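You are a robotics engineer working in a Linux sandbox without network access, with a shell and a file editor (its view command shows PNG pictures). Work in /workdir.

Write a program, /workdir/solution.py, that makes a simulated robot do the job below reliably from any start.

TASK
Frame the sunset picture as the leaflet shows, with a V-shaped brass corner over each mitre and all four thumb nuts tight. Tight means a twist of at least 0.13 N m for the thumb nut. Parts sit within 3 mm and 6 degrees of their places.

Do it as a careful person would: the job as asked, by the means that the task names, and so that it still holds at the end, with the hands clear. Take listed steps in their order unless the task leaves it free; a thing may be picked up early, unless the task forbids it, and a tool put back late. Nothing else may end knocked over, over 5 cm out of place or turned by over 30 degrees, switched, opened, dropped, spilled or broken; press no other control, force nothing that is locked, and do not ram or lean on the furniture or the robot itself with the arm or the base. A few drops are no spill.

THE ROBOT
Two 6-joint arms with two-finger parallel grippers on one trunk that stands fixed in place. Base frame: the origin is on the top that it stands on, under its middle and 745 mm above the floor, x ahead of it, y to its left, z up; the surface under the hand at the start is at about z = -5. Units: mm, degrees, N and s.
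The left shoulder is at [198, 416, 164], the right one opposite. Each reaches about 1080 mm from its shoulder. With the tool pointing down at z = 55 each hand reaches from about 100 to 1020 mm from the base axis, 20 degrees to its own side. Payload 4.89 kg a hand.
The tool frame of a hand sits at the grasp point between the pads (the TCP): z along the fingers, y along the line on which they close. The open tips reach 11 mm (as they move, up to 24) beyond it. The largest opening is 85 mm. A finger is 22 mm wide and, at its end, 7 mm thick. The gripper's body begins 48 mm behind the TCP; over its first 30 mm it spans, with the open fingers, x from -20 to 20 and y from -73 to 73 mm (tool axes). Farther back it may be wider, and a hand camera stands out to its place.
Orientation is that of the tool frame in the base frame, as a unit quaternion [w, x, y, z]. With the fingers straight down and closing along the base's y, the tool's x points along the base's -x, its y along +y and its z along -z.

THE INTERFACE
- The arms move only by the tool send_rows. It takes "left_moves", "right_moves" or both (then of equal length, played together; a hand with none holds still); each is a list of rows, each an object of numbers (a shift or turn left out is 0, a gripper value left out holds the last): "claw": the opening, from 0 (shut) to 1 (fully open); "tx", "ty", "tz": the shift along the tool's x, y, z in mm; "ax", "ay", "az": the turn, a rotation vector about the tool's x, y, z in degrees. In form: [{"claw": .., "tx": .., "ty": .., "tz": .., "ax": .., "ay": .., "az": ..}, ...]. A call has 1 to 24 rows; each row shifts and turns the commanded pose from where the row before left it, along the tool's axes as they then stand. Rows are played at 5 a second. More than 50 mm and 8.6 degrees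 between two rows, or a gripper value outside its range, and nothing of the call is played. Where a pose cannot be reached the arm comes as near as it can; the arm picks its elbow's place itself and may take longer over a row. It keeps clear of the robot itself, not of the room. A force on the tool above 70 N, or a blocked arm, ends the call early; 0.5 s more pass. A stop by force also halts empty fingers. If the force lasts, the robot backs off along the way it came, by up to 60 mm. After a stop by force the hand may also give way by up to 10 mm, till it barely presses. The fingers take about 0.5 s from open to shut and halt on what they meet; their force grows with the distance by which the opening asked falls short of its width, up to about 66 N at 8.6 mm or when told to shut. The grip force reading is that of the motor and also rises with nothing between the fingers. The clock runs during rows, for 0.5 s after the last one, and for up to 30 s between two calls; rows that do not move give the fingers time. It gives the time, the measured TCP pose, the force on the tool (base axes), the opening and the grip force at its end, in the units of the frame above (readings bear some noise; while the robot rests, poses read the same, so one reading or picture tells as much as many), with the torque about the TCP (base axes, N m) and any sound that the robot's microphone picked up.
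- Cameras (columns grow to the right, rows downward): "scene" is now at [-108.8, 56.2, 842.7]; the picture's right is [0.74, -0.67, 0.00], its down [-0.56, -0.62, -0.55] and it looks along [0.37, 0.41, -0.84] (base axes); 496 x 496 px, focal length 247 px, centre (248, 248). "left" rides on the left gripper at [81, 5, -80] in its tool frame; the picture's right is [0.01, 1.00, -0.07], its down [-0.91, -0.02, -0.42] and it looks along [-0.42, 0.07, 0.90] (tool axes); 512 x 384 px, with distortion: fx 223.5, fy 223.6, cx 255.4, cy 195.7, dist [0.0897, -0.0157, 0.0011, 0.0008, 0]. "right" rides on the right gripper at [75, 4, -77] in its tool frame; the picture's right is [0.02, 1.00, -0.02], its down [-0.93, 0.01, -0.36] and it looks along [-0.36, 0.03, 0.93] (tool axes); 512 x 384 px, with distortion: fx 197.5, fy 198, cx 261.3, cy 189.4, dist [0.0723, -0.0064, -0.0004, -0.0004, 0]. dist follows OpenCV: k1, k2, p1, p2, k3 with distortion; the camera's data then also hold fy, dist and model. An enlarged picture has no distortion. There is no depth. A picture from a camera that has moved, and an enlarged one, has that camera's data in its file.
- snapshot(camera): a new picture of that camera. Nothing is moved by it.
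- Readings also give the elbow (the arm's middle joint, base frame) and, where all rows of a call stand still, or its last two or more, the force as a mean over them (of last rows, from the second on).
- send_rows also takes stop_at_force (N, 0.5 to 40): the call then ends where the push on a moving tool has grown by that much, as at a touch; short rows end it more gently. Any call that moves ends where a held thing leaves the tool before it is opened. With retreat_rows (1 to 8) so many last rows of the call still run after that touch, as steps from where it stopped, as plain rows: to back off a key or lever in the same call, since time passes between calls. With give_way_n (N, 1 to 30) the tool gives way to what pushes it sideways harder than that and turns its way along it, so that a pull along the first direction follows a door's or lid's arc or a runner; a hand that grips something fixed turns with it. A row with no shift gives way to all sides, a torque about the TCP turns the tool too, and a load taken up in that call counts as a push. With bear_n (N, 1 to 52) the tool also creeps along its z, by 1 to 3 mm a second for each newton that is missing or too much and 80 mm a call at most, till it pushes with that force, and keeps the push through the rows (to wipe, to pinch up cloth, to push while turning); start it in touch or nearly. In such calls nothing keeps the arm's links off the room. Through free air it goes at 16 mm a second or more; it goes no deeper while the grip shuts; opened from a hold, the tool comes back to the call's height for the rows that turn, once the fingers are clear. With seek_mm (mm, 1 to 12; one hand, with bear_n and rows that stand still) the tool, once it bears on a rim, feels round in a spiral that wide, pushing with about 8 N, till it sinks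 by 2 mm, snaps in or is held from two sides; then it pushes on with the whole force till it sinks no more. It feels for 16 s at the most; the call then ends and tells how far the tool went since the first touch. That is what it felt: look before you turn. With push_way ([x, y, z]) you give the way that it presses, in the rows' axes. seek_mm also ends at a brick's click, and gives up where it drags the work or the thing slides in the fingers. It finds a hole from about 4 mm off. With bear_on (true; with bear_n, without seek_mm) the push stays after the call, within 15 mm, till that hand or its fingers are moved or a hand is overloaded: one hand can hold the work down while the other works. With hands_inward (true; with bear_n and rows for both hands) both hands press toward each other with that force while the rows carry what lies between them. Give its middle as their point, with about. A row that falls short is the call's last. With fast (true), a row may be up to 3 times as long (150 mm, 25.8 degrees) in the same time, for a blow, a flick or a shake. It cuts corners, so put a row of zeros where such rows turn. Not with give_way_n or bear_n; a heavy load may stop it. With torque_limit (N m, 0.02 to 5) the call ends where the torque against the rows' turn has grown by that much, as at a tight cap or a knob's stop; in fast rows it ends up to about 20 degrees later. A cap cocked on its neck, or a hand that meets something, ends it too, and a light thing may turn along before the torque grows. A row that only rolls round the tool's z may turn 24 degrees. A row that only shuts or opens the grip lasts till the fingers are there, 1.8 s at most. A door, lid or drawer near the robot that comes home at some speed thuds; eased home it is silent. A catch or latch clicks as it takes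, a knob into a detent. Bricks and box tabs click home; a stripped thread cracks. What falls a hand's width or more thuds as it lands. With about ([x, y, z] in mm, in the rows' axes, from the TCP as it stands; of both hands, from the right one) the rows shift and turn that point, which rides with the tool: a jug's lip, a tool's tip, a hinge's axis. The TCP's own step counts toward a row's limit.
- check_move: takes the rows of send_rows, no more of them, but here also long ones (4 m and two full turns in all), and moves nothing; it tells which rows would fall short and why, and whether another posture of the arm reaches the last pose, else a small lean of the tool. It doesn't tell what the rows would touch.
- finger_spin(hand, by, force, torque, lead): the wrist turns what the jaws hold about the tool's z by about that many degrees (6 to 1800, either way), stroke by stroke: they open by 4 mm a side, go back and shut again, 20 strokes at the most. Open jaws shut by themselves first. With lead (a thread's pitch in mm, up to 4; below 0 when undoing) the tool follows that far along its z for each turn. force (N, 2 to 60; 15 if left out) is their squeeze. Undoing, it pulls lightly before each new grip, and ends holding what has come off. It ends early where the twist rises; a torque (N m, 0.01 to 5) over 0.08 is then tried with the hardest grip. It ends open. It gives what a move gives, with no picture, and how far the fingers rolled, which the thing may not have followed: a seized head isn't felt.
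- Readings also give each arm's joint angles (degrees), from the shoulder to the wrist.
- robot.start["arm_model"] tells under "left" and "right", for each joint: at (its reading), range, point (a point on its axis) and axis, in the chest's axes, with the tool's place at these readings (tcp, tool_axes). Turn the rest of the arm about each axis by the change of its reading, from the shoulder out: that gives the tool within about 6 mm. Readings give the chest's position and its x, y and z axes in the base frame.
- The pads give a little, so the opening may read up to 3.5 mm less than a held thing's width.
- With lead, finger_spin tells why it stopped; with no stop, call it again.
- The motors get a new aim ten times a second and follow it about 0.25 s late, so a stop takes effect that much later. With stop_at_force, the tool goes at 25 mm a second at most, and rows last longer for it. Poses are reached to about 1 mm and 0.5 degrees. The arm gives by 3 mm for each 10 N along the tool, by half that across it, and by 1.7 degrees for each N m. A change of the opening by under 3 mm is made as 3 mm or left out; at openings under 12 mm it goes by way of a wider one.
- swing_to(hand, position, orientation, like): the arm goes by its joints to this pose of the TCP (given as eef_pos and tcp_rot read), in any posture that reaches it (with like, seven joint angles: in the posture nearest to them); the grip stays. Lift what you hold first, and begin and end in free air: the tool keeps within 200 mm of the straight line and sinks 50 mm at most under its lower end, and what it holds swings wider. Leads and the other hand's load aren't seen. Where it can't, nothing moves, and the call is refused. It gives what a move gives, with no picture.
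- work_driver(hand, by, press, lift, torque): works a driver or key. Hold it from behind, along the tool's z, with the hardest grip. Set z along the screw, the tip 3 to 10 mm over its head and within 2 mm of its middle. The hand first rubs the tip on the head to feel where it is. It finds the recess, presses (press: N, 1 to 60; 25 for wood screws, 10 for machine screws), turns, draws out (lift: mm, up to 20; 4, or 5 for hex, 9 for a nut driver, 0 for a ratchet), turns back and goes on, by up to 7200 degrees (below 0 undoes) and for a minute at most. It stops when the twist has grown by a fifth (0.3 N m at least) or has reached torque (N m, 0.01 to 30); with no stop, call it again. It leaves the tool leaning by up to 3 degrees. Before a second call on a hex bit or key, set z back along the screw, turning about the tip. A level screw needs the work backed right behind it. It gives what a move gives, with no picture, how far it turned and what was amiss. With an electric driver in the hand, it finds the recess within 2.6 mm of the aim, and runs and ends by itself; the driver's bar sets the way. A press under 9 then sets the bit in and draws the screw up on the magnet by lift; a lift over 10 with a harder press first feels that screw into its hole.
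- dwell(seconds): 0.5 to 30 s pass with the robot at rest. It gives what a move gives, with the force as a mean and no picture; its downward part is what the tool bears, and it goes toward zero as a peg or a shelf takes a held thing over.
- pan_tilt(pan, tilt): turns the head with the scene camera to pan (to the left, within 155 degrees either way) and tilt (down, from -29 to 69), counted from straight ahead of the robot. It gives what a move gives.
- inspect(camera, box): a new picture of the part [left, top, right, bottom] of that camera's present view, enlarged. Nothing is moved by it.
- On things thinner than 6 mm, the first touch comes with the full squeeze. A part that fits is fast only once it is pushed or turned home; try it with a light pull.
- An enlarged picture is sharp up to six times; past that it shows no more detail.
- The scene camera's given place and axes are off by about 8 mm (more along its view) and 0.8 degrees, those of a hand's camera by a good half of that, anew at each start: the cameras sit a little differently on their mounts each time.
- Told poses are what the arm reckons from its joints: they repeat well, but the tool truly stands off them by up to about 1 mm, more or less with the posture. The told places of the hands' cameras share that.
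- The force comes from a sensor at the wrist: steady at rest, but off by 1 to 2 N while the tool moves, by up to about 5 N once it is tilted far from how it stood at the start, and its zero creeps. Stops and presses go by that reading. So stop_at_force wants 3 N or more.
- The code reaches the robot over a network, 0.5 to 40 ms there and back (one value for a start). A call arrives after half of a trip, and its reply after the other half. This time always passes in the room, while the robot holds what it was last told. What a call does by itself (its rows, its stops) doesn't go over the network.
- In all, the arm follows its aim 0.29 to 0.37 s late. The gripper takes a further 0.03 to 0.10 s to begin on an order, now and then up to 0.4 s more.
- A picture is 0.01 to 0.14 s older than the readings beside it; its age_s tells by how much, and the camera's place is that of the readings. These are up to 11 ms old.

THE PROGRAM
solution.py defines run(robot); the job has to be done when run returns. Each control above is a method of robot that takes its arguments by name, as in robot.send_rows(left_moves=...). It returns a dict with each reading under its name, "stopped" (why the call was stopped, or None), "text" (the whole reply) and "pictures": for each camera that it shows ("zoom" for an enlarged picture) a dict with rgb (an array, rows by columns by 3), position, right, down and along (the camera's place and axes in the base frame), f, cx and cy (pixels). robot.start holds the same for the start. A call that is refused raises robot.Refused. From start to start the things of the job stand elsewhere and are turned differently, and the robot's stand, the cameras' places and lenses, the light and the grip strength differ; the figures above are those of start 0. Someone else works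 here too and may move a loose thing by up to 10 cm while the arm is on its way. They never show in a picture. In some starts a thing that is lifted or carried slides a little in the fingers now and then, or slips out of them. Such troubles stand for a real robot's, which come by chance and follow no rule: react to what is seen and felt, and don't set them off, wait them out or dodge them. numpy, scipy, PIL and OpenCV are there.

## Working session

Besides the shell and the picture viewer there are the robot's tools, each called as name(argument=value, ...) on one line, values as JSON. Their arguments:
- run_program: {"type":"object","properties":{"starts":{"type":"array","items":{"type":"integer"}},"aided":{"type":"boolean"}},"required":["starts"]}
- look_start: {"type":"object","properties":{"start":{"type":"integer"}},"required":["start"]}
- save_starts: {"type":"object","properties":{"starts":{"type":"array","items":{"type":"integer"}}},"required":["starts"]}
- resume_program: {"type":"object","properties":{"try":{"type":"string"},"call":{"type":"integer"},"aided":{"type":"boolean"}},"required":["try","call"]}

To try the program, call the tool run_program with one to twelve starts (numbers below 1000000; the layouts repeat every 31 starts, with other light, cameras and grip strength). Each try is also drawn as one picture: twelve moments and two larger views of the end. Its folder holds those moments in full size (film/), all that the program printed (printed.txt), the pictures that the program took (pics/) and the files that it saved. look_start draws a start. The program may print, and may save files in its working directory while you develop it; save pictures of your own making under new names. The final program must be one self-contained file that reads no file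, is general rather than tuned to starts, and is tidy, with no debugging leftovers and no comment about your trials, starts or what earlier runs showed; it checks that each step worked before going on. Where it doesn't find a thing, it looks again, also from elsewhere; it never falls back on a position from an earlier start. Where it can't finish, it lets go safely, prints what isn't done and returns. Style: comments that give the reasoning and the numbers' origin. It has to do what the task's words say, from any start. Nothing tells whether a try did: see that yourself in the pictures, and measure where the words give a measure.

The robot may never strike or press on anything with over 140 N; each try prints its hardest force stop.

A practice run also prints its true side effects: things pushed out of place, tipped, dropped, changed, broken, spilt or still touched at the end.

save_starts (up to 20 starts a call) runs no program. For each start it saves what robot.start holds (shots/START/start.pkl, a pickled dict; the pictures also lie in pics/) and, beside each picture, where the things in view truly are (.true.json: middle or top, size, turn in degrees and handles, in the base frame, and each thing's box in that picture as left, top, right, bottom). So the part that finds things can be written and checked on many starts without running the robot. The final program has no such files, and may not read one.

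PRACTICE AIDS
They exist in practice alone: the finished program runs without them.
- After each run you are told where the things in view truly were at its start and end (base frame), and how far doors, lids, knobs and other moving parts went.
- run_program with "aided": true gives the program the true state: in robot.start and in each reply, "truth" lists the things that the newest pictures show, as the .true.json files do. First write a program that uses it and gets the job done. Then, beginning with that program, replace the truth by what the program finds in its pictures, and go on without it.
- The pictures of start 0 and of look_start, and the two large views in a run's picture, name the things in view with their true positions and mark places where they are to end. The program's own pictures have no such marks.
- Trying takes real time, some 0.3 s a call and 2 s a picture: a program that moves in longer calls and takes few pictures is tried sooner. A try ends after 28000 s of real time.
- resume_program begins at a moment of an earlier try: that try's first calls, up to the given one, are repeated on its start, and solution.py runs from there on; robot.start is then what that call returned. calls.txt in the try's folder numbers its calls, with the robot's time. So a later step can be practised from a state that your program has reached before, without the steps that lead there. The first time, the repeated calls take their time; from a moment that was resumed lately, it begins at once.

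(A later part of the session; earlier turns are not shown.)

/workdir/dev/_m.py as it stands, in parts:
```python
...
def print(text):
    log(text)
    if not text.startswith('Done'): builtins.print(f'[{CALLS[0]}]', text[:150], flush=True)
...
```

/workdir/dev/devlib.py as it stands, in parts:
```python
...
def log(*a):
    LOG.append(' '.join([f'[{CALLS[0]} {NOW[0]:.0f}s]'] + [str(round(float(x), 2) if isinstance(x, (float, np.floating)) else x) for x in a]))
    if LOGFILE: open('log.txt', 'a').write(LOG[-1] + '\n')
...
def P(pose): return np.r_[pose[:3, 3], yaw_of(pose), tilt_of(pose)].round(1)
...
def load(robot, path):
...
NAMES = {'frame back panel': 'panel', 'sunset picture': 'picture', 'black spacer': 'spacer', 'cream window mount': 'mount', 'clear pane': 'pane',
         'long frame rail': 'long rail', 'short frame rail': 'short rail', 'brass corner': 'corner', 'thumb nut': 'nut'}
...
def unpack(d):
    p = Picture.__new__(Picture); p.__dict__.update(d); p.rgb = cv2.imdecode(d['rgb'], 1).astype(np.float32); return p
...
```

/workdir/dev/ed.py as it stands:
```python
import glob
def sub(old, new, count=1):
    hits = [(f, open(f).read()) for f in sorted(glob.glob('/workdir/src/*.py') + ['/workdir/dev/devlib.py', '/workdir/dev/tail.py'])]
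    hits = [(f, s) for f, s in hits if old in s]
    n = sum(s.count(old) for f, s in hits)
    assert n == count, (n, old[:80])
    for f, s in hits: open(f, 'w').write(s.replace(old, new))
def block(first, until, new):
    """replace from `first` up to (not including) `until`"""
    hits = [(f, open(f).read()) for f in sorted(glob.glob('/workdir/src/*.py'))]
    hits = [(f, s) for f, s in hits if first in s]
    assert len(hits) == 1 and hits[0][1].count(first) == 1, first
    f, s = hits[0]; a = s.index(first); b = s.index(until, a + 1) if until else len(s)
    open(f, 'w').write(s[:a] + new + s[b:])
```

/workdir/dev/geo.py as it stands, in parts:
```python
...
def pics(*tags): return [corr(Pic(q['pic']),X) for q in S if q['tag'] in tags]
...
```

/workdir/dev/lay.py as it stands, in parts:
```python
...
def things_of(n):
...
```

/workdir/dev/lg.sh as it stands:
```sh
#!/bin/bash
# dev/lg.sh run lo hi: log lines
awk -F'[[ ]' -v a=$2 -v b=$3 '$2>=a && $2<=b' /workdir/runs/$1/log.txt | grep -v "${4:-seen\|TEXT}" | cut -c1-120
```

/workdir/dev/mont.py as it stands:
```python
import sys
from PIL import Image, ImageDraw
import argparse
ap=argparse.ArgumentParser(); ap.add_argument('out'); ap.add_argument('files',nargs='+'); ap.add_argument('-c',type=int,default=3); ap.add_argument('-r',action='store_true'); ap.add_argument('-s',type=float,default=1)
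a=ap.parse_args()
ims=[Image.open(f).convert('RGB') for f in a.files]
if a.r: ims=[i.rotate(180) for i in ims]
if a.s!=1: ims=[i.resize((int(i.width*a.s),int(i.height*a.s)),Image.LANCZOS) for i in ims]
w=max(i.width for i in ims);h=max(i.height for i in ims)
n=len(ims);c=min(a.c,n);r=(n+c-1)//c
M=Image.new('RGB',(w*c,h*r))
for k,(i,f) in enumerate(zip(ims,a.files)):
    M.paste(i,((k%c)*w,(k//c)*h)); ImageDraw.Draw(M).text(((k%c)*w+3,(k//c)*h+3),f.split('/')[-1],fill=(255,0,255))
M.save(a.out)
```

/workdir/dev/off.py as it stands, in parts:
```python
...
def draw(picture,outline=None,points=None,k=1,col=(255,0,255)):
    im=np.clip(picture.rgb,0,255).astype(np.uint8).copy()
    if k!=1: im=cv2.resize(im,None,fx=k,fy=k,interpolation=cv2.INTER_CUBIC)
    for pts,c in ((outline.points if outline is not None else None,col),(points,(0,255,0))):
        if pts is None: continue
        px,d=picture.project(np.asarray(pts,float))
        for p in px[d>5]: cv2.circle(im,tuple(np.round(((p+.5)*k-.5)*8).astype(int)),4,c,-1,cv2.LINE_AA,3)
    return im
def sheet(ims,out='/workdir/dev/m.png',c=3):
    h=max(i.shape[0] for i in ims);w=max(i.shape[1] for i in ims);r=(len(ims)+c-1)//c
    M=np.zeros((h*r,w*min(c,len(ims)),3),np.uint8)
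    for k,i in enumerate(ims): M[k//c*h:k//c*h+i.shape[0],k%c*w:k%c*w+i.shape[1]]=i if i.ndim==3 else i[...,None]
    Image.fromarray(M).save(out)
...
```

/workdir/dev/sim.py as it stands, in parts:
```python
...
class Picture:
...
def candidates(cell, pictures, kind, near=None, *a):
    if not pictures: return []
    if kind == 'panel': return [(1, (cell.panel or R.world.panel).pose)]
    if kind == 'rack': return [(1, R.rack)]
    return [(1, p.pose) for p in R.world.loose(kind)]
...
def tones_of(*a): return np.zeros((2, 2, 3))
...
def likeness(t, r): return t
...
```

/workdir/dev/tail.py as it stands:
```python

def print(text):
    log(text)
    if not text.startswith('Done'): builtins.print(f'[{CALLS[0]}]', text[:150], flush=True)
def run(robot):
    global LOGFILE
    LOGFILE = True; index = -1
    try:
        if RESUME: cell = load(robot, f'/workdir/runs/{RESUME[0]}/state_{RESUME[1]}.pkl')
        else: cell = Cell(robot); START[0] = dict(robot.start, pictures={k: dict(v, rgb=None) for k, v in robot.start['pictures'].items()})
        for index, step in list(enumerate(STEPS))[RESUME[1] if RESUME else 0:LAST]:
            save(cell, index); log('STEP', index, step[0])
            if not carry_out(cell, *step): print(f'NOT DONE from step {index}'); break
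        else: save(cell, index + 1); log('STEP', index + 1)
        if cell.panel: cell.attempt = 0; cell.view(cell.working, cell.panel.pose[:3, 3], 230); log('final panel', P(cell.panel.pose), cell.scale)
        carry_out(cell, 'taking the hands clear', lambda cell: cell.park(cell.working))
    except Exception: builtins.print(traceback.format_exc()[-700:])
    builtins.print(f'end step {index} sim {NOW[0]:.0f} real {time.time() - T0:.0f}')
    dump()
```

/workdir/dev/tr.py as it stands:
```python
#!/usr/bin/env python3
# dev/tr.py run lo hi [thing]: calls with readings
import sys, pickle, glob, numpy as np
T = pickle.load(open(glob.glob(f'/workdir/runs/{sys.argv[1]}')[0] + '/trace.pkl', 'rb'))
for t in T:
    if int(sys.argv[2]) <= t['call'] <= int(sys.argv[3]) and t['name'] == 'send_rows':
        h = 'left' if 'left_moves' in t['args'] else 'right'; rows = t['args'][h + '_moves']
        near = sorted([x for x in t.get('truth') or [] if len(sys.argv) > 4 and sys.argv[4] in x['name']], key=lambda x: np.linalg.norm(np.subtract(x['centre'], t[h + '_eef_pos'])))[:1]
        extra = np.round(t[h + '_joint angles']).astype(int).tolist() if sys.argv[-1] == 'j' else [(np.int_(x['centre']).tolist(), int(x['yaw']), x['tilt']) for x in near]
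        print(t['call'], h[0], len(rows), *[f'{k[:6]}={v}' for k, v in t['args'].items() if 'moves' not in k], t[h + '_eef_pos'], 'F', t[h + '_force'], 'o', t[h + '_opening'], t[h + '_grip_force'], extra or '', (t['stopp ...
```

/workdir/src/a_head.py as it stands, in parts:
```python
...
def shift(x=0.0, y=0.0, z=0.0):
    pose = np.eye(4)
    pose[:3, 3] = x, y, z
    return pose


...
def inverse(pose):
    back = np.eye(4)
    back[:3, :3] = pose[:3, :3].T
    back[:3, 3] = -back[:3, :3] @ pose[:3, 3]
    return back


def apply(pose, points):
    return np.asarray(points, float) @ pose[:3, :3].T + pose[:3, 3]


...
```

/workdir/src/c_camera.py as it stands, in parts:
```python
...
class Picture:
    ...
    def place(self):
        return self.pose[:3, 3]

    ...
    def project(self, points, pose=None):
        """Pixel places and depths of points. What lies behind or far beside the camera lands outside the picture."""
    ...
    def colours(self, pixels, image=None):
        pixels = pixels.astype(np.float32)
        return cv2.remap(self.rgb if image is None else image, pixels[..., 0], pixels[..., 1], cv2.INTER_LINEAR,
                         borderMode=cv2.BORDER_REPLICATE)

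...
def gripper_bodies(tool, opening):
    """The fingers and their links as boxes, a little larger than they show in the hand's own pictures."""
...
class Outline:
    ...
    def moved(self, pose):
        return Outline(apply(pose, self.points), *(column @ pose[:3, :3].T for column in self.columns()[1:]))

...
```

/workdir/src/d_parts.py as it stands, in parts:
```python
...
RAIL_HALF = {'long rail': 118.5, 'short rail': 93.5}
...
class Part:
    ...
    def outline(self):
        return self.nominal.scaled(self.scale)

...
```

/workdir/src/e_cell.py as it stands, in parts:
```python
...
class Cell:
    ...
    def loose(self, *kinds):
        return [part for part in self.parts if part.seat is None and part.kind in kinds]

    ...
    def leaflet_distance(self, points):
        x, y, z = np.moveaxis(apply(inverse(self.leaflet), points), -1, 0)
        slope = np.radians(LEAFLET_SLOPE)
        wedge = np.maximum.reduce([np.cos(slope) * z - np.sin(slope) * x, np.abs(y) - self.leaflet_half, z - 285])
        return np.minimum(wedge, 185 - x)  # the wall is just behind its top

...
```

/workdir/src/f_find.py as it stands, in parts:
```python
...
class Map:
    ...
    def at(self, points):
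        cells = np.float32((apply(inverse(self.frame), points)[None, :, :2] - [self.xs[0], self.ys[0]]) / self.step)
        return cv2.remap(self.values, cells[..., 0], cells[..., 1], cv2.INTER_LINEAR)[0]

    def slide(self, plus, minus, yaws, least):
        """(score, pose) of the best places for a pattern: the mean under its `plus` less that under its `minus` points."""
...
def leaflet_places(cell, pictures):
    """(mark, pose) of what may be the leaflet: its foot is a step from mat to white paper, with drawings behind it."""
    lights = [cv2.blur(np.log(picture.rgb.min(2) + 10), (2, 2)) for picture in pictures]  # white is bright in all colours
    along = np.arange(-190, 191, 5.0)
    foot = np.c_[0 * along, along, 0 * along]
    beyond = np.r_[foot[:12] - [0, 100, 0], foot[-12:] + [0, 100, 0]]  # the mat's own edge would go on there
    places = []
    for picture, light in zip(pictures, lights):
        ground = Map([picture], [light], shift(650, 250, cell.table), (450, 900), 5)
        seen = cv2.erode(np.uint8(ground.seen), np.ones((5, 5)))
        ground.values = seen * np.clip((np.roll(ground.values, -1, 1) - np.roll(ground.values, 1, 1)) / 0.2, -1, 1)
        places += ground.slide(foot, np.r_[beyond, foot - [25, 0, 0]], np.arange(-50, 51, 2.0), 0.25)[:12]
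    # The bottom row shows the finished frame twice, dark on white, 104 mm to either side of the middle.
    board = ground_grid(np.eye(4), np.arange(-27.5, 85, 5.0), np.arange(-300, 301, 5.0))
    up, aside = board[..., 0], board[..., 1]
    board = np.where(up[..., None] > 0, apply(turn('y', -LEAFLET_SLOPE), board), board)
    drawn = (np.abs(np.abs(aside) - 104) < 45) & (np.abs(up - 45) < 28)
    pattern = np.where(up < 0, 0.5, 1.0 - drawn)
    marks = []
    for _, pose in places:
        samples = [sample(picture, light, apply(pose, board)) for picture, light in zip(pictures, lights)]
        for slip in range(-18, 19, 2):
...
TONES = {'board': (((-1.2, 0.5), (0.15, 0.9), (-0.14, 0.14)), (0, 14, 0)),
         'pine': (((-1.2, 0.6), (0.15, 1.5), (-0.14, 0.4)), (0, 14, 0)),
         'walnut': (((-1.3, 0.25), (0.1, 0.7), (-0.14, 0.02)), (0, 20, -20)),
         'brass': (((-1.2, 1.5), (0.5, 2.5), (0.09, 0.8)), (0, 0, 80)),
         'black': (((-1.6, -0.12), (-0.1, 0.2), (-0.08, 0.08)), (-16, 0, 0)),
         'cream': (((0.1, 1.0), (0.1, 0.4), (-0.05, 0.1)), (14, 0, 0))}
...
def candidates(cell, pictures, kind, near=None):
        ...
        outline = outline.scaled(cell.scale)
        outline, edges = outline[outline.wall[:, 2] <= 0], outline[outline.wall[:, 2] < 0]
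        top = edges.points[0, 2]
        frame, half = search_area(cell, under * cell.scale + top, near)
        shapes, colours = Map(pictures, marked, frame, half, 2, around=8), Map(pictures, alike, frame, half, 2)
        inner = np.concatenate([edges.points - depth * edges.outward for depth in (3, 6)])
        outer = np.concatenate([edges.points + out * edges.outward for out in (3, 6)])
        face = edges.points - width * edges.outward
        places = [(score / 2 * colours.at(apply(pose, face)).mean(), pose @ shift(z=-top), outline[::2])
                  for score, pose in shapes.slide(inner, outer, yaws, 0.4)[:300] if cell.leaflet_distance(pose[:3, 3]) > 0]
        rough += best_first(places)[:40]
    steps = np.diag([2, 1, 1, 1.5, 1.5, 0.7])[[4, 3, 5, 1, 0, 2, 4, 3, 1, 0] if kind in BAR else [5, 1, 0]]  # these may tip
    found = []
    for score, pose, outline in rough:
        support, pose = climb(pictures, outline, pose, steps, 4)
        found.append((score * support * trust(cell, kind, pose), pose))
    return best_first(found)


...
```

```bash
cd /workdir && python3 dev/tr.py 036_start177 326 336 j | cut -c1-190; python3 - <<'E'
import pickle,numpy as np
T=pickle.load(open('/workdir/runs/036_start177/trace.pkl','rb'))
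for t in T:
    if t['call'] in (329,): print(t['text'][:700])
E
dev/lg.sh 036_start177 335 580 | grep -v "seen" | cut -c1-130 | head -70
```

```text
326 l 1 [308.6, 470.6, 159.3] F [0.7, 0.2, -0.9] o 3.2 89.3 [-43, -39, 0, 143, 104, 90, 143] 
327 l 5 [309.1, 470.2, 199.7] F [0.7, 0.3, -1.1] o 3.2 89.5 [-43, -40, 0, 137, 97, 90, 143] 
328 l 11 [196.3, 236.1, 230.9] F [27.5, -19.2, 10.1] o 4.4 91.2 [18, -50, 0, 136, 91, 90, 143] 
329 l 1 [191.7, 236.4, 230.4] F [40.1, -36.6, 20.2] o 6.8 93.3 [16, -49, 0, 135, 88, 89, 144] 
330 l 2 [191.8, 236.4, 230.4] F [39.8, -36.8, 20.4] o 6.8 93.5 [16, -49, 0, 135, 88, 89, 144] 
331 l 11 [290.3, 487.5, 197.0] F [30.7, 1.0, 16.2] o 6.8 93.8 [-48, -41, 0, 138, 95, 92, 146] 
332 l 1 [298.1, 468.3, 190.6] F [0.8, 0.7, -1.4] o 3.2 89.9 [-41, -39, 0, 138, 97, 94, 143] 
333 l 2 [298.2, 468.4, 190.8] F [0.6, 0.9, -1.3] o 3.2 89.8 [-41, -39, 0, 138, 97, 94, 143] 
334 l 5 [304.9, 469.9, 197.1] F [0.1, 0.6, -0.7] o 3.2 89.5 [-42, -40, 0, 137, 97, 92, 143] 
335 l 1 [308.7, 470.1, 201.4] F [0.9, 0.4, -0.8] o 3.2 89.7 [-43, -40, 0, 137, 97, 90, 143] 
336 l 18 stop_a=4.0 [309.0, 470.3, 189.5] F [1.0, 0.8, 1.4] o 3.2 89.3 [-43, -40, 0, 138, 99, 90, 144] row 7: the force on the tool changed by as mu
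time: 548.0
left_eef_pos: [191.7, 236.4, 230.4]
left_tcp_rot: [0.007, 0.896, -0.443, 0.019]
left_force: [40.1, -36.6, 20.2]
left_wrist_torque: [-1.21, -2.47, -2.38]
left_opening: 6.8
left_grip_force: 93.3
left_joint angles: [16.4, -49.1, 0.0, 135.2, 88.1, 88.8, 143.8]
left_elbow: [-250.0, 504.2, 441.9]
right_eef_pos: [-104.5, -706.1, 429.8]
right_tcp_rot: [-0.003, 0.865, 0.501, 0.001]
right_force: [1.4, 0.2, 0.1]
right_wrist_torque: [-0.02, 0.18, -0.01]
right_opening: 85.2
right_grip_force: 0.0
right_joint angles: [-143.6, -23.7, 0.0, 96.0, 72.2, 90.3, -23.8]
right_elbow: [201.9, -324.1, 553.0]
left joints allow a turn about the tool's z of: [320.0, -20.0]
the left upper arm leant on somethi
[342 572s] rack [258.9 488.1  -8.5   6.6   0. ] 0.61
[342 572s] plans [(14, 1, 0, 1), (10, 1, 15, 1), (6, 1, 25, 1)]
[346 588s] grip pane 3.2 3.11
[351 596s] panel [-0.89 -0.21  0.11] 0.82
[352 596s] peaks [52. 75.] [33.95 16.14] 2.76 33.95
[358 608s] foot short 35.85
[364 635s] panel [ 0.32  0.03 -0.07] 0.64
[369 651s] panel [-0.32 -0.29  0.18] 0.64
[370 651s] peaks [68.   69.75 73.  ] [14.2  15.92 31.17] 3.71 31.17
[376 662s] foot short 39.22
[379 680s] Trouble with the pane: the left arm: stopped in row 8 (left hand): the held thing left the tool; the commande
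[389 713s] touch 0.41 0
[392 720s] touch -5.79 0
[406 764s] panel [ -3.94 -14.01   2.04] 0.61
[406 764s] Trouble with the pane: the back panel is not where it was.
[414 794s] touch 3.21 0
[417 801s] touch -5.59 0
[431 845s] panel [ -4.12 -13.77   2.09] 0.67
[437 872s] touch 2.51 0
[440 880s] touch -5.99 0
[450 907s] panel [-0.48 -0.54 -0.14] 0.64
[452 914s] touch 2.51 0
[455 921s] touch -5.89 0
[471 969s] panel [0.23 0.42 0.11] 0.64
[477 994s] touch 2.51 0
[480 1002s] touch -5.99 0
[490 1031s] panel [-0.01 -0.68 -0.1 ] 0.64
[492 1038s] touch 2.41 0
[495 1046s] touch -5.59 0
[509 1116s] panel [-13.32 -16.12   9.7 ] 0.67
[514 1171s] touch 5.71 0
[517 1179s] touch -4.19 0
[527 1206s] panel [ 0.04 -0.68 -0.17] 0.6
[527 1206s] Trouble with the pane: the back panel is not where it was.
[530 1214s] touch 5.31 0
[533 1222s] touch -4.19 0
[543 1247s] panel [-1.81 -2.29  0.87] 0.63
[545 1254s] touch 5.41 0
[548 1261s] touch -4.79 0
[557 1283s] panel [ 0.6   0.18 -0.05] 0.63
[559 1289s] touch 5.41 0
[562 1297s] touch -4.69 0
[571 1331s] Trouble with the pane: the left arm: a pose is out of reach.
[574 1336s] NOT DONE from step 6
[577 1342s] final panel [168.7 215.4   4.9 141.4   0. ] 1.04
[580 1350s] Done: taking the hands clear.
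```

```bash
cd /workdir && dev/lg.sh 036_start148 126 152 | cut -c1-150;  dev/lg.sh 036_start148 238 262 | cut -c1-150; echo; grep "seen.*rail" runs/036_start148/log.txt | head -8; echo; grep "rail" runs/036_start182/log.txt | cut -c1-150 | head -60
```

```text
[128 242s] measure spacer [ 0.92  0.52 -1.76 -2.84  1.46  0.58] 0.89
[128 242s] plan spacer left lean 15 [3.06]
[131 248s] measure spacer [ 0.7  -0.31  0.    0.    0.   -0.02] 0.86
[134 250s] measure spacer [-0.17  0.05 -0.   -0.    0.   -0.07] 0.92
[136 253s] grip spacer 12.9 12.88
[144 262s] panel [ 0.86  0.02 -0.04] 0.9
[145 263s] in hand [ 0.17  0.03 -1.98 -4.34 -2.93 -0.58] 0.91
[148 269s] short 23.69 [0.5 0.6 1. ]
[149 272s] wiggle 0.4 16.39 [1.  0.7 3.5]
[150 276s] wiggle 1.2 15.69 [0.7 2.4 2.9]
[151 280s] wiggle 2.2 13.49 [0.7 0.4 2.9]
[152 283s] wiggle 3.2 10.89 [ 0.4 -1.1  2.5]
[152 283s] Trouble with the spacer: the spacer does not go down.
[240 432s] foot short -0.04
[247 448s] touch -0.06 0
[250 454s] touch -0.26 0
[251 456s] Done: the pane.
[251 456s] STEP 7 a long rail
[251 456s] plan long rail left lean 0 [12.51 12.51]
[255 462s] Trouble with a long rail: the long rail is not where it seemed to be.
[256 464s] plan long rail left lean 0 [12.6]
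[259 468s] Trouble with a long rail: the long rail is not where it seemed to be.

[56 74s]    seen long rail [ 337.1    4.9    0.1 -178.5    0. ] 0.4
[56 74s]    seen long rail [ 352.9  -39.9    0.1 -178.5    0. ] 0.28
[56 74s]    seen short rail [ 510.  -141.1    0.1    0.8    0. ] 0.39
[56 74s]    seen short rail [ 290.7 -112.5    0.1  176.1    0. ] 0.36
[255 462s]    seen long rail [ 351.3  -39.5    0.1 -176.     0. ] 0.3
[279 508s]    seen long rail [ 513.  -129.9   28.     0.8    0. ] 0.1
[279 508s]    seen long rail [ 312.1 -105.6   40.9  176.8    0. ] 0.1
[279 508s]    seen long rail [331.3 502.3  28.   -0.6   0. ] 0.08

[55 74s]    seen long rail [328.2 -91.6  -1.8 172.9   0. ] 0.35
[55 74s]    seen long rail [337.5 -25.3  -1.8 174.8   0. ] 0.31
[55 74s]    seen short rail [ 307.6 -146.6   -1.8  170.8    0. ] 0.33
[55 74s]    seen short rail [  51.3 -174.9   -1.8 -120.5    0. ] 0.09
[212 383s] STEP 7 a long rail
[212 383s] plan long rail left lean 0 [12.6 12.6]
[216 389s]    seen long rail [329.4 -92.   -1.8 172.7   0. ] 0.54
[216 389s]    seen long rail [339.6 -26.5  -1.8 173.9   0. ] 0.46
[216 389s] measure long rail [ 0.5  -0.24  0.    0.    0.    0.24] 0.98
[216 389s] plan long rail left lean 0 [12.6 12.6]
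[219 396s] measure long rail [-0.35 -0.1   0.    0.   -0.    0.03] 1.0
[222 398s] measure long rail [-0.23 -0.13  0.   -0.   -0.    0.02] 1.0
[224 400s] grip long rail 27.9 28.09
[252 446s] seat long rail [0.21 0.3  0.03] 0.95
[252 446s] Done: a long rail.
[252 446s] STEP 8 a long rail
[252 446s] plan long rail left lean 0 [12.6]
[255 449s] Trouble with a long rail: the long rail is not where it seemed to be.
[274 478s]    seen short rail [ 307.8 -146.7   -1.8  170.1    0. ] 0.39
[274 478s]    seen short rail [  44.  -175.5   -1.8 -119.1    0. ] 0.36
[274 478s]    seen short rail [311.5 -23.3  -1.8 174.1   0. ] 0.2
[274 478s] Trouble with a long rail: no long rail is in sight.
[294 512s]    seen long rail [434.7 137.5  -1.8  88.2   0. ] 0.39
[294 512s]    seen long rail [265.6 127.1  39.3  88.2   0. ] 0.12
[294 512s]    seen long rail [326.4 262.2  -1.8  -7.3   0. ] 0.11
[294 512s]    seen long rail [312.9  21.   -1.8  -1.2   0. ] 0.11
[294 512s]    seen long rail [  30.1 -196.1   -1.8 -117.7    0. ] 0.1
```

```bash
cd /workdir && ls runs/036_start148/pics | tail -32 | tr '\n' ' '; echo; ls runs/036_start182/pics | tail -40 | tr '\n' ' '; grep -n "panel\|hand\|short \[" runs/036_start182/log.txt | tail -12; python3 - <<'E'
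exec(open('/workdir/dev/lay.py').read())
for n in (24,27): print([(t['name'][:5],t['centre'][:2],t['yaw']) for t in things_of(n) if 'rail' in t['name'] or 'panel' in t['name']])
E
```

```text
230_left.json 230_left.png 233_left.json 233_left.png 237_left.json 237_left.png 243_left.json 243_left.png 246_left.json 246_left.png 262_left.json 262_left.png 270_left.json 270_left.png 271_zoom.json 271_zoom.png 291_left.json 291_left.png 295_left.json 295_left.png 299_left.json 299_left.png 302_left.json 302_left.png 306_left.json 306_left.png 310_left.json 310_left.png 313_left.json 313_left.png 316_scene.json 316_scene.png 
254_left.json 254_left.png 262_left.json 262_left.png 265_left.json 265_left.png 268_left.json 268_left.png 272_left.json 272_left.png 275_left.json 275_left.png 286_left.json 286_left.png 290_left.json 290_left.png 294_left.json 294_left.png 297_left.json 297_left.png 300_left.json 300_left.png 304_left.json 304_left.png 307_left.json 307_left.png 310_scene.json 310_scene.png 315_left.json 315_left.png 318_left.json 318_left.png 322_left.json 322_left.png 325_left.json 325_left.png 328_left.json 328_left.png 331_scene.json 331_scene.png 31:[101 192s] panel [-0.16  0.22 -0.03] 0.96
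49:[141 258s] panel [ 0.22 -0.3   0.09] 0.98
50:[142 259s] in hand [-0.06 -0.3  -0.07  0.03  0.11 -0.01] 0.99
63:[176 310s] panel [-0.28  0.15 -0.  ] 0.83
64:[177 312s] in hand [-0.17 -0.23  0.6   1.48  0.12 -0.08] 0.9
73:[197 352s] panel [ 0.   -0.21 -0.05] 0.87
88:[232 415s] panel [-0.1   0.21 -0.02] 0.7
89:[235 420s] panel [0.01 0.62 0.05] 0.64
90:[241 429s] panel [ 0.04 -0.3  -0.04] 0.7
91:[242 430s] in hand [ 0.27  0.03  0.09  0.    0.06 -0.04] 0.98
93:[252 446s] panel [0.15 0.11 0.05] 0.74
[('frame', [304.0, 164.0], -85.0), ('long ', [337.0, 1.0], 2.0), ('short', [290.0, -116.0], -3.0), ('long ', [352.0, -43.0], 3.0), ('short', [511.0, -136.0], -180.0)]
[('frame', [340.0, 141.0], -92.0), ('long ', [339.0, -29.0], -6.0), ('short', [307.0, -150.0], -10.0), ('long ', [329.0, -95.0], -7.0), ('short', [47.0, -178.0], 61.0)]
```

```bash
cd /workdir && python3 dev/mont.py dev/m.png runs/036_start182/pics/{215,254}_left.png runs/036_start148/pics/{230,233}_left.png -c 2 -s 1.3; grep -c "STEP 0" runs/036_start{148,182}/log.txt; cat runs/036_start148/printed.txt runs/036_start182/printed.txt runs/036_start137/printed.txt
```

```text
runs/036_start148/log.txt:1
runs/036_start182/log.txt:1
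[152] Trouble with the spacer: the spacer does not go down.
[255] Trouble with a long rail: the long rail is not where it seemed to be.
[259] Trouble with a long rail: the long rail is not where it seemed to be.
[255] Trouble with a long rail: the long rail is not where it seemed to be.
[274] Trouble with a long rail: no long rail is in sight.
[247] Trouble with a long rail: the back panel is not where it was.
[282] Trouble with a long rail: the back panel cannot be measured.
[366] Trouble with a long rail: the long rail has moved.Traceback (most recent call last):
  File "/workdir/dev/mont.py", line 6, in <module>
    ims=[Image.open(f).convert('RGB') for f in a.files]
         ~~~~~~~~~~^^^
    fp = builtins.open(filename, "rb")
FileNotFoundError: [Errno 2] No such file or directory: 'runs/036_start182/pics/215_left.png'
```

View /workdir/dev/m.png

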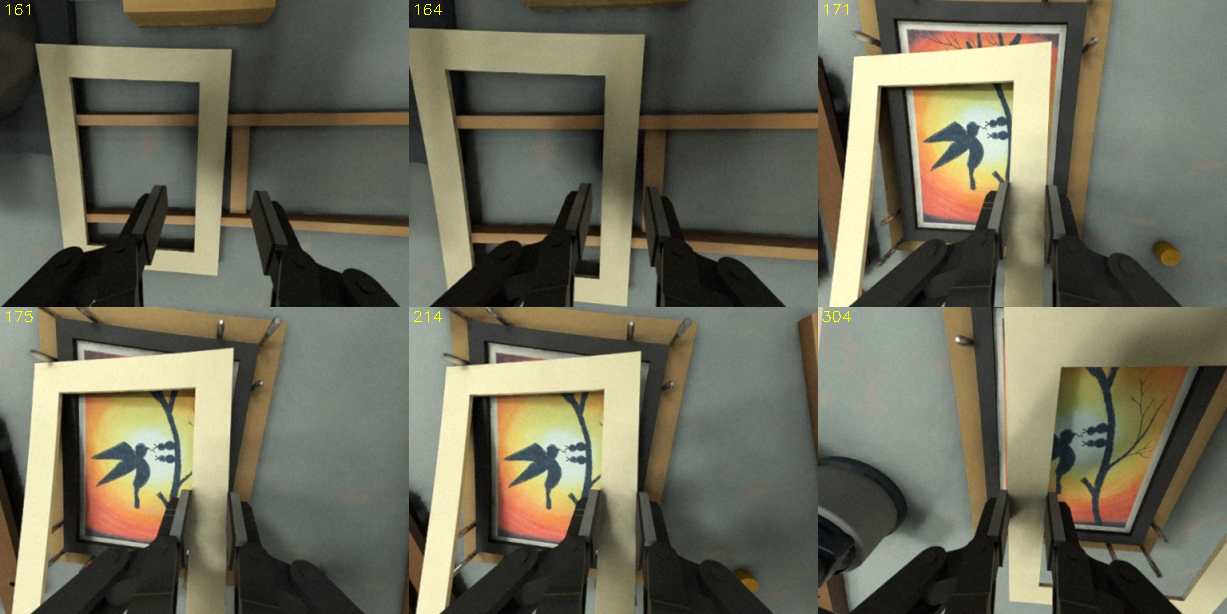

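```bash
cd /workdir && cat > dev/t34.py <<'E'
exec(open('/workdir/dev/off.py').read())
ims=[]
for run,st,n in (('036_start182',8,254),('036_start148',7,243),('036_start148',7,246)):
    cell=load(None,f'/workdir/runs/{run}/state_{st}.pkl')
    d=json.load(open(f'/workdir/runs/{run}/pics/{n}_left.json')); d['rgb']=np.array(Image.open(f'/workdir/runs/{run}/pics/{n}_left.png'))
    d.setdefault('f',d.get('fx'))
    p=Picture(d,cell.left.camera_error); p.hidden=gripper_bodies(p.told@inverse(cell.left.mount),85)
    near=cell.loose('long rail')[0].centre; o=None; pts=[]
    for k in RAIL_HALF:
        c=candidates(cell,[p],k,near)[:4]; print(run,k,[(round(float(m),2),P(q)[[0,1,3]].tolist()) for m,q in c])
        pts.append(Part(k,c[0][1],cell.scale).outline.moved(c[0][1]))
    ims.append(draw(p,pts[1][::2],pts[0].points[::2]))
    t=tones_of(cell,p); ims.append(np.uint8(np.dstack([likeness(t,TONES['walnut'][0])*255, np.clip(t@TONES['walnut'][1]*20,0,255),0*t[...,0]])))
sheet(ims[::2]+ims[1::2])
E
python3 dev/t34.py
```

```text
036_start182 long rail [(0.51, [329.0, -90.5, 172.7]), (0.04, [341.1, -25.8, 173.4]), (0.04, [286.8, -144.0, 173.4]), (0.03, [332.8, -150.0, 169.4])]
036_start182 short rail [(0.33, [357.0, -94.8, 172.7]), (0.27, [302.9, -87.5, 172.7]), (0.15, [337.0, -98.8, -7.3]), (0.15, [318.9, -97.1, -6.6])]
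036_start148 long rail [(0.03, [390.8, 22.2, -86.6]), (0.02, [391.2, 26.2, -90.8]), (0.02, [393.3, 66.2, -90.1]), (0.01, [377.7, 35.9, -78.8])]
036_start148 short rail [(0.02, [390.2, 40.2, -88.0]), (0.02, [400.2, -52.2, -76.7]), (0.02, [406.9, -71.3, -70.8]), (0.01, [329.2, 18.0, 97.9])]
036_start148 long rail [(0.03, [422.3, 2.2, 90.1]), (0.03, [331.5, 52.0, -96.0]), (0.02, [426.0, 60.0, -70.8]), (0.02, [418.3, 42.2, 89.9])]
036_start148 short rail [(0.03, [414.8, -21.6, -86.8]), (0.03, [414.4, -23.8, -89.2]), (0.03, [430.4, 65.8, -62.8]), (0.03, [422.3, -3.8, 89.9])]
```

View /workdir/dev/m.png

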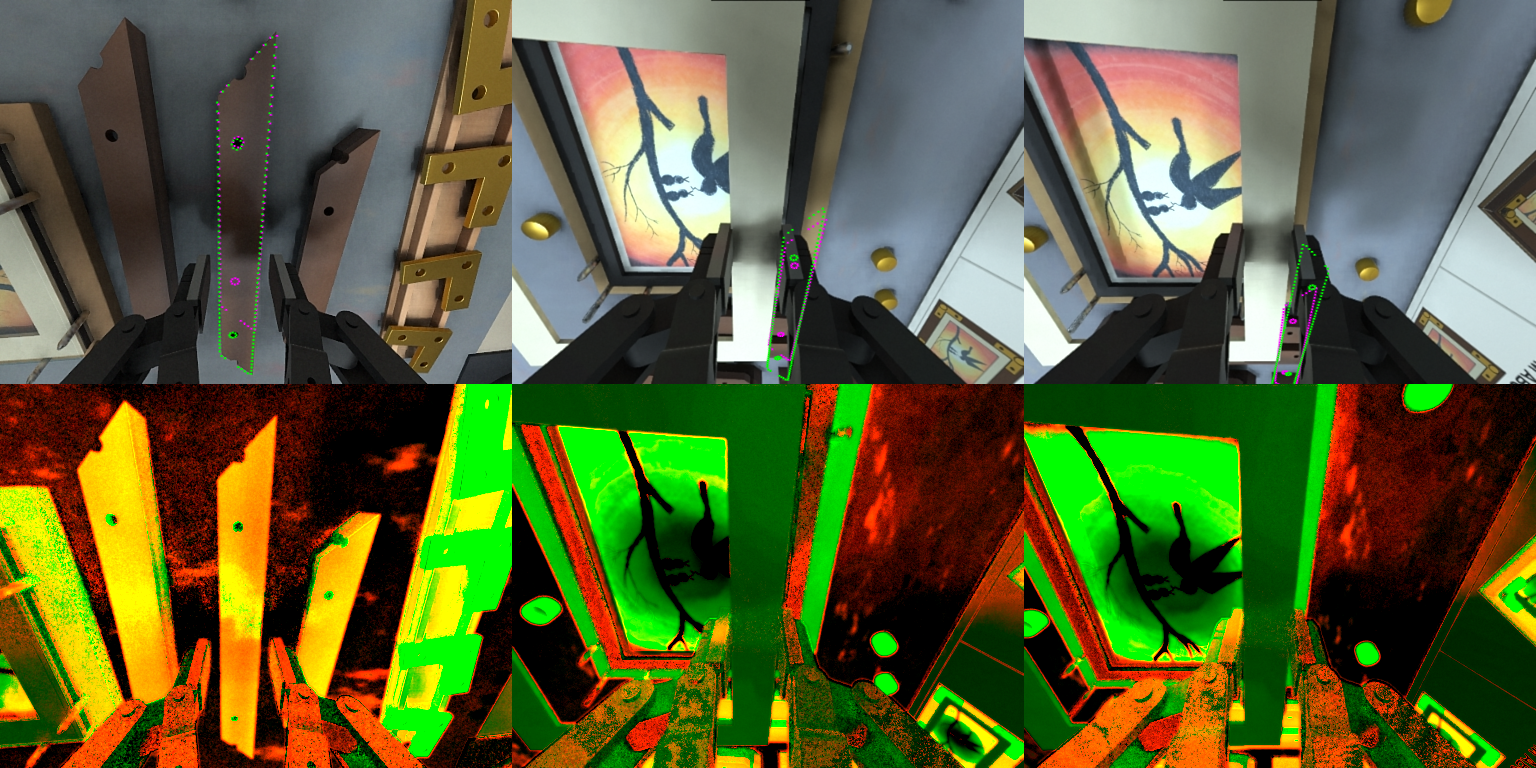

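```bash
cd /workdir && ls runs/036_start173/pics/*.png | wc -l; ls runs/036_start173/pics/*.png | sed 's/.*\///' | head -60 | tr '\n' ' '; python3 dev/pp.py 036_start173 l | cut -c1-300; ls runs/036_start182/pics/*.png | sed 's/.*\///' | tr '\n' ' '; echo; ls runs/036_start148/pics/*.png | sed 's/.*\///' | tr '\n' ' '
```

```text
205
000_left.png 000_right.png 000_scene.png 003_scene.png 006_left.png 010_left.png 015_left.png 020_left.png 023_left.png 027_left.png 030_left.png 034_scene.png 038_left.png 041_left.png 045_left.png 048_left.png 052_left.png 055_left.png 059_left.png 062_left.png 066_left.png 073_right.png 076_right.png 080_right.png 083_right.png 086_right.png 090_right.png 094_right.png 097_right.png 100_right.png 106_left.png 110_left.png 120_left.png 121_zoom.png 142_left.png 145_left.png 148_left.png 151_left.png 155_left.png 161_left.png 164_left.png 180_left.png 183_left.png 187_left.png 190_left.png 196_left.png 199_left.png 217_left.png 226_left.png 227_zoom.png 248_left.png 251_left.png 255_left.png 262_left.png 265_left.png 269_left.png 278_left.png 283_left.png 286_left.png 293_left.png [3, 6, 9, 13, 17, 20, 23, 26, 29, 32, 35, 38, 41, 44, 47, 50, 53, 56, 61, 64, 67, 70, 73, 76, 79, 82, 85, 90, 93, 101, 102, 120, 123, 126, 129, 132, 138, 141, 155, 158, 161, 164, 170, 173, 189, 197, 198, 217, 220, 223, 230, 233, 236, 245, 249, 252, 259, 262, 265, 275, 278, 281, 284, 301, 304, 307, 3
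000_left.png 000_right.png 000_scene.png 003_scene.png 006_left.png 010_left.png 016_left.png 019_left.png 023_left.png 026_left.png 030_left.png 033_scene.png 037_left.png 040_left.png 044_left.png 047_left.png 051_left.png 054_left.png 058_left.png 061_left.png 065_left.png 073_right.png 076_right.png 080_right.png 083_right.png 087_right.png 092_right.png 095_right.png 098_right.png 102_right.png 109_left.png 112_left.png 121_left.png 122_zoom.png 143_left.png 146_left.png 149_left.png 153_left.png 156_left.png 162_left.png 166_left.png 185_left.png 188_left.png 191_left.png 194_left.png 201_left.png 204_left.png 220_left.png 227_left.png 228_zoom.png 248_left.png 251_left.png 254_left.png 262_left.png 265_left.png 268_left.png 272_left.png 275_left.png 286_left.png 290_left.png 294_left.png 297_left.png 300_left.png 304_left.png 307_left.png 310_scene.png 315_left.png 318_left.png 322_left.png 325_left.png 328_left.png 331_scene.png 
000_left.png 000_right.png 000_scene.png 003_scene.png 006_left.png 010_left.png 017_left.png 020_left.png 024_left.png 027_left.png 031_left.png 034_scene.png 038_left.png 041_left.png 045_left.png 048_left.png 052_left.png 055_left.png 059_left.png 062_left.png 066_left.png 075_right.png 078_right.png 082_right.png 086_right.png 091_right.png 094_right.png 098_right.png 103_right.png 110_left.png 113_left.png 122_left.png 123_zoom.png 146_left.png 149_left.png 152_left.png 155_left.png 159_left.png 166_left.png 169_left.png 190_left.png 193_left.png 196_left.png 200_left.png 206_left.png 209_left.png 227_left.png 230_left.png 233_left.png 237_left.png 243_left.png 246_left.png 262_left.png 270_left.png 271_zoom.png 291_left.png 295_left.png 299_left.png 302_left.png 306_left.png 310_left.png 313_left.png 316_scene.png 
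```

```bash
cd /workdir && sed -n 1,16p runs/036_start173/calls.txt | cut -c1-120; sed -i "s/(('036_start182',8,254),('036_start148',7,243),('036_start148',7,246))/(('036_start182',8,286),('036_start148',7,291),('036_start148',7,295))/" dev/t34.py && python3 dev/t34.py
```

```text
1 2.2 s send_rows
2 3.9 s send_rows
3 3.9 s snapshot
4 6.4 s send_rows
5 7.3 s send_rows
6 7.3 s snapshot
7 9.6 s send_rows
8 10.4 s send_rows
9 10.4 s snapshot
10 15.7 s send_rows
11 18.8 s send_rows
12 19.7 s send_rows
13 19.7 s snapshot
14 26.3 s send_rows
15 27.2 s send_rows
16 28.1 s send_rows
036_start182 long rail [(0.17, [336.7, -23.4, 175.3]), (0.16, [248.6, 118.0, 88.0]), (0.15, [251.8, 146.0, 90.1]), (0.05, [288.7, -24.8, -6.8])]
036_start182 short rail [(0.19, [248.6, 112.0, 86.6]), (0.12, [249.5, 144.0, 87.3]), (0.1, [310.8, -18.1, 178.1]), (0.06, [359.0, -23.1, 173.2])]
036_start148 long rail [(0.32, [339.3, 6.2, 180.0]), (0.29, [351.3, -39.5, -176.0]), (0.19, [263.2, -110.5, 176.0]), (0.18, [315.3, -111.8, 178.1])]
036_start148 short rail [(0.4, [289.1, -111.6, 174.6]), (0.33, [365.2, 5.2, -178.6]), (0.27, [323.3, -39.9, -176.7]), (0.19, [373.3, -37.6, -176.0])]
036_start148 long rail [(0.5, [337.3, 4.2, -179.3]), (0.43, [351.3, -39.6, -176.7]), (0.1, [263.3, -109.6, 175.3]), (0.07, [441.3, 4.2, 180.0])]
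036_start148 short rail [(0.35, [365.2, 5.2, -178.6]), (0.32, [325.3, -41.7, -178.1]), (0.31, [379.3, -39.5, -176.7]), (0.31, [311.3, 3.2, 180.0])]
```

View /workdir/dev/m.png

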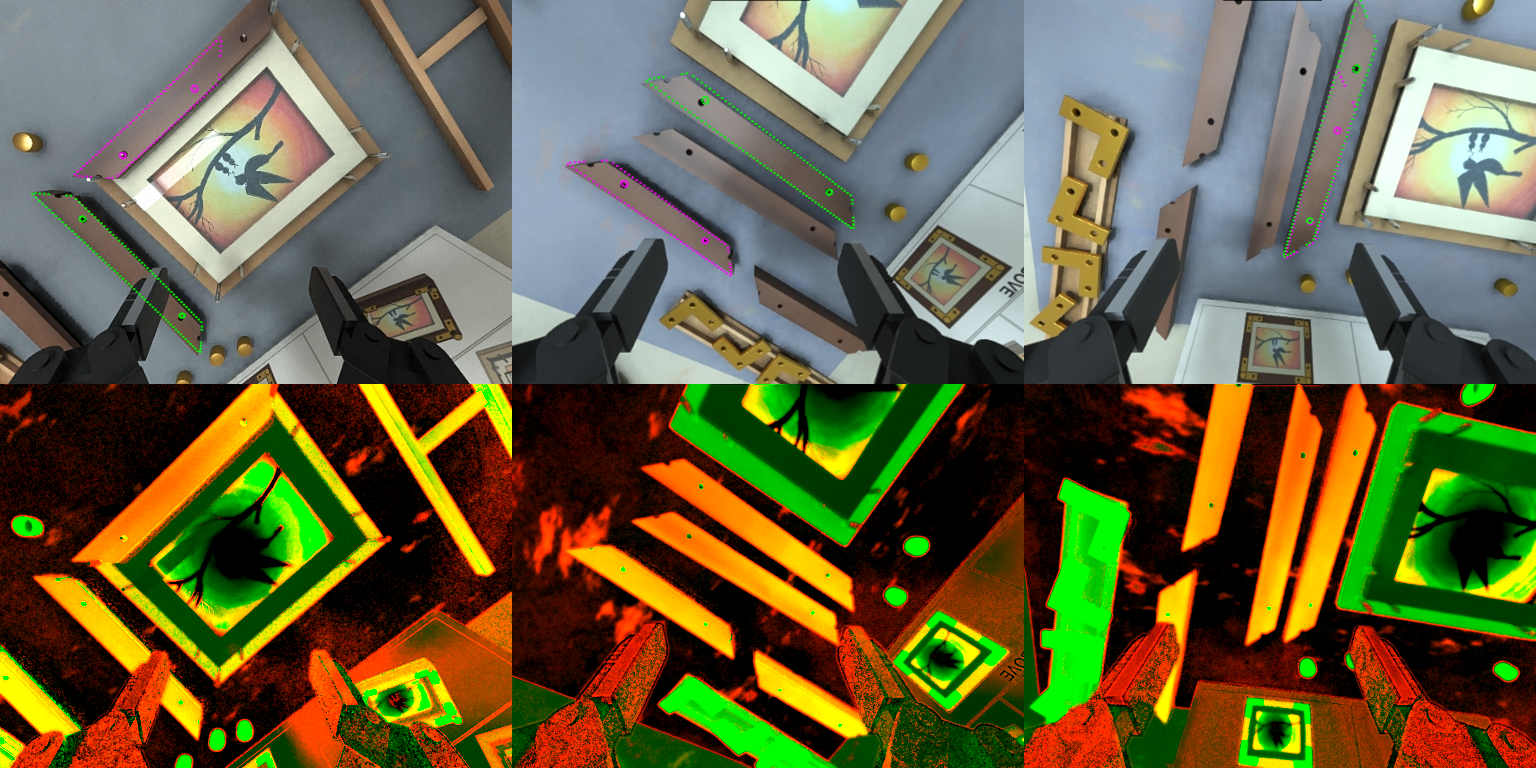

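```bash
cd /workdir && cat > dev/t35.py <<'E'
# long/short margins on look_closely pictures
exec(open('/workdir/dev/off.py').read())
import re
res=[]
for run in sorted(glob.glob('/workdir/runs/03[56]*'))[int(sys.argv[1])::2]:
    if not os.path.exists(run+'/pics.pkl') or not os.path.exists(run+'/state_7.pkl'): continue
    cell=load(None,run+'/state_7.pkl'); cell.mistaken=[]; cell.astray=set()
    calls=sorted({int(m[1]) for m in re.finditer(r'\[(\d+) \d+s\]    seen \w+ rail',open(run+'/log.txt').read())})[1:]
    for d in pickle.load(open(run+'/pics.pkl','rb')):
        if d['call'] not in calls: continue
        p=unpack(d); rails=[t for t in d['truth'] if 'rail' in t['name'] and t['tilt']<3 and t['centre'][2]<cell.table+16]
        if not rails or p.place[2]>400: continue
        t=min(rails,key=lambda t:np.linalg.norm(p.project(np.array(t['centre']))[0]-[256,160])); k=NAMES[t['name']]; c=np.array(t['centre'])
        m={kk:max([a for a,q in candidates(cell,[p],kk,c) if np.linalg.norm(q[:2,3]-c[:2])<35 and abs((inverse(q)@np.r_[c,1])[1])<12] or [0]) for kk in RAIL_HALF}
        o=[kk for kk in RAIL_HALF if kk!=k][0]; print(run[-12:],d['call'],k[:1],round(m[k],2),round(m[o]/max(m[k],1e-3),2),flush=True)
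E
export OMP_NUM_THREADS=1 OPENBLAS_NUM_THREADS=1; time ( (python3 dev/t35.py 0 > /tmp/a0 & python3 dev/t35.py 1 > /tmp/a1; wait) ); cat /tmp/a0 /tmp/a1 > /tmp/old35
python3 - <<'E'
exec(open('/workdir/dev/ed.py').read())
sub("""        places = [(score / 2 * colours.at(apply(pose, face)).mean(), pose @ shift(z=-top), outline[::2])
                  for score, pose in shapes.slide(inner, outer, yaws, 0.4)[:300] if cell.leaflet_distance(pose[:3, 3]) > 0]
""","""        places = []
        for score, pose in shapes.slide(inner, outer, yaws, 0.4)[:300]:
            score *= colours.at(apply(pose, face)).mean() * (cell.leaflet_distance(pose[:3, 3]) > 0) / 2
            if kind in RAIL_HALF:  # where the wood goes on beyond an end, it is a piece of something longer
                beyond = np.array([(RAIL_HALF[kind] * cell.scale + x, 6, 0) for x in range(-6, 30, 4)])
                score *= 1 - 0.7 * max(colours.at(apply(pose, beyond * [end, 1, 1])).min() for end in (-1, 1))
            places.append((score, pose @ shift(z=-top), outline[::2]))
""")
E
(python3 dev/t35.py 0 > /tmp/a0 & python3 dev/t35.py 1 > /tmp/a1; wait); cat /tmp/a0 /tmp/a1 > /tmp/new35; paste /tmp/old35 <(cut -d' ' -f4- /tmp/new35) | sort -k5 -n -r | awk 'NR<=14 || $7>0.6 || $6<0.25'; wc -l /tmp/new35
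```

```text
035_start157 218 l 0.25 1.35	0.25 0.66
036_start173 217 l 0.29 1.09	0.28 0.49
035_start175 218 l 0.3 1.02	0.25 0.57
035_start132 245 l 0.28 1.0	0.28 0.4
036_start181 251 l 0.27 0.93	0.23 0.63
036_start172 257 l 0.28 0.86	0.26 0.46
036_start174 221 l 0.42 0.81	0.38 0.42
036_start173 245 l 0.44 0.79	0.44 0.35
035_start134 257 l 0.41 0.79	0.35 0.41
036_start183 221 l 0.41 0.75	0.35 0.45
035_start157 247 l 0.55 0.72	0.55 0.22
036_start174 258 l 0.47 0.7	0.43 0.38
036_start134 256 l 0.47 0.69	0.41 0.38
036_start124 208 l 0.44 0.68	0.4 0.34
036_start173 304 s 0 0.0	0 0.0
64 /tmp/new35
real	0m35.594s
user	0m55.737s
sys	0m0.752s
```

```bash
cd /workdir && sed -i "s/(('036_start182',8,286),('036_start148',7,291),('036_start148',7,295))/(('036_start182',8,290),('036_start148',7,291))/" dev/t34.py && python3 dev/t34.py; dev/lg.sh 036_start183 455 480 | cut -c1-150 | head -20; dev/lg.sh 036_start124 100 125 | cut -c1-130; dev/lg.sh 036_start124 280 360 | cut -c1-130;
```

```text
036_start182 long rail [(0.22, [344.8, -26.0, 171.3]), (0.14, [308.9, -29.1, -6.6]), (0.13, [352.9, -26.8, 171.3]), (0.12, [280.9, -139.7, 168.7])]
036_start182 short rail [(0.4, [306.9, -145.3, 168.7]), (0.17, [310.8, -22.2, 174.6]), (0.15, [366.8, -28.0, 173.4]), (0.14, [336.8, -31.8, -5.9])]
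036_start148 long rail [(0.3, [339.3, 6.2, 180.0]), (0.27, [351.3, -39.5, -176.0]), (0.19, [263.2, -110.5, 176.0]), (0.13, [277.2, -110.6, 175.3])]
036_start148 short rail [(0.3, [289.1, -111.6, 174.6]), (0.17, [323.3, -39.9, -176.7]), (0.14, [335.3, -2.0, 1.4]), (0.12, [355.3, -39.4, -177.4])]
[455 768s] short 0.03 [-0.5 -1.   0. ]
[460 776s] panel [ 0.08  0.52 -0.18] 0.9
[460 776s] seat corner [0.68 0.75 0.18] 1.0
[460 776s] Done: a brass corner.
[460 776s] STEP 15 a brass corner
[460 776s] plan corner right lean 15 [5.52]
[467 791s] measure corner [-5.11 -1.34  0.09  0.    0.    1.13] 0.23
[467 791s] Trouble with a brass corner: the corner is not where it seemed to be.
[100 167s] measure spacer [ 0.01 -0.13  0.   -0.    0.   -0.07] 0.96
[103 171s] grip spacer 12.7 12.57
[106 179s] Trouble with the spacer: the left arm: stopped in row 4 (left hand): the held thing left the tool; the comman
[114 190s] measure spacer [-1.9  -3.    5.12  8.82  0.76  1.09] 0.96
[114 190s] plan spacer left lean 0 [12.6]
[117 197s] measure spacer [-0.2  0.6  0.  -0.  -0.  -0. ] 0.96
[120 200s] measure spacer [-0.04  0.07  0.    0.   -0.    0.  ] 0.92
[123 203s] grip spacer 12.7 12.57
[280 426s] measure short rail [ 0.29  0.01 -0.   -0.    0.    0.07] 1.0
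[282 429s] grip short rail 27.3 27.24
[283 430s] Trouble with a short rail: the left arm: stopped in row 5 (left hand): the held thing left the tool; the comm
[286 434s] plan short rail left lean 15 [7.54 5.35]
[292 440s] measure short rail [ 1.14 -0.22 -0.   -0.    0.    0.66] 0.92
[292 440s] rescue short rail False 3.5
[298 451s] spot [374.8 508.8  -4.5  32.5   0. ] 0.99
[303 462s] straddle short rail 26.06 3.94
[304 463s] grip short rail 27.3 27.3
[310 474s] plan short rail left lean 0 [12.6   5.35]
[316 479s] measure short rail [ 0.02 -0.02  0.    0.    0.    0.77] 0.92
[316 479s] plan short rail left lean 0 [12.6   5.35]
[319 489s] measure short rail [-0.16  0.33  0.    0.   -0.    0.  ] 0.99
[322 491s] measure short rail [-0.08  0.05  0.    0.   -0.    0.02] 1.0
[324 494s] grip short rail 27.3 27.24
[331 501s] panel [-0.14 -0.73 -0.04] 0.79
[332 502s] in hand [ 0.26  0.78 -0.02  0.    0.04 -0.15] 0.98
[336 509s] short 7.5 [-0.8 -0.2 -0.2]
[337 512s] wiggle 0.4 4.1 [ 0.  -1.7  8.7]
[338 516s] wiggle 1.2 4.1 [-0.4 -1.6  8.8]
[339 520s] wiggle 2.2 0.2 [-2.6 -1.2  5.9]
[344 528s] panel [-0.23  0.9   0.01] 0.87
[344 528s] seat short rail [0.38 0.52 0.25] 0.91
[344 528s] Done: a short rail.
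[344 528s] STEP 10 a short rail
[344 528s] plan short rail left lean 15 [5.07]
[350 535s] measure short rail [-0.19  0.5   0.    0.    0.   -1.01] 0.91
[350 535s] plan short rail left lean 15 [5.07]
[353 544s] measure short rail [ 0.14 -0.26  0.    0.    0.    0.04] 0.96
[356 546s] measure short rail [-0.1  -0.14  0.    0.   -0.    0.01] 1.0
[358 548s] grip short rail 27.6 27.24
```

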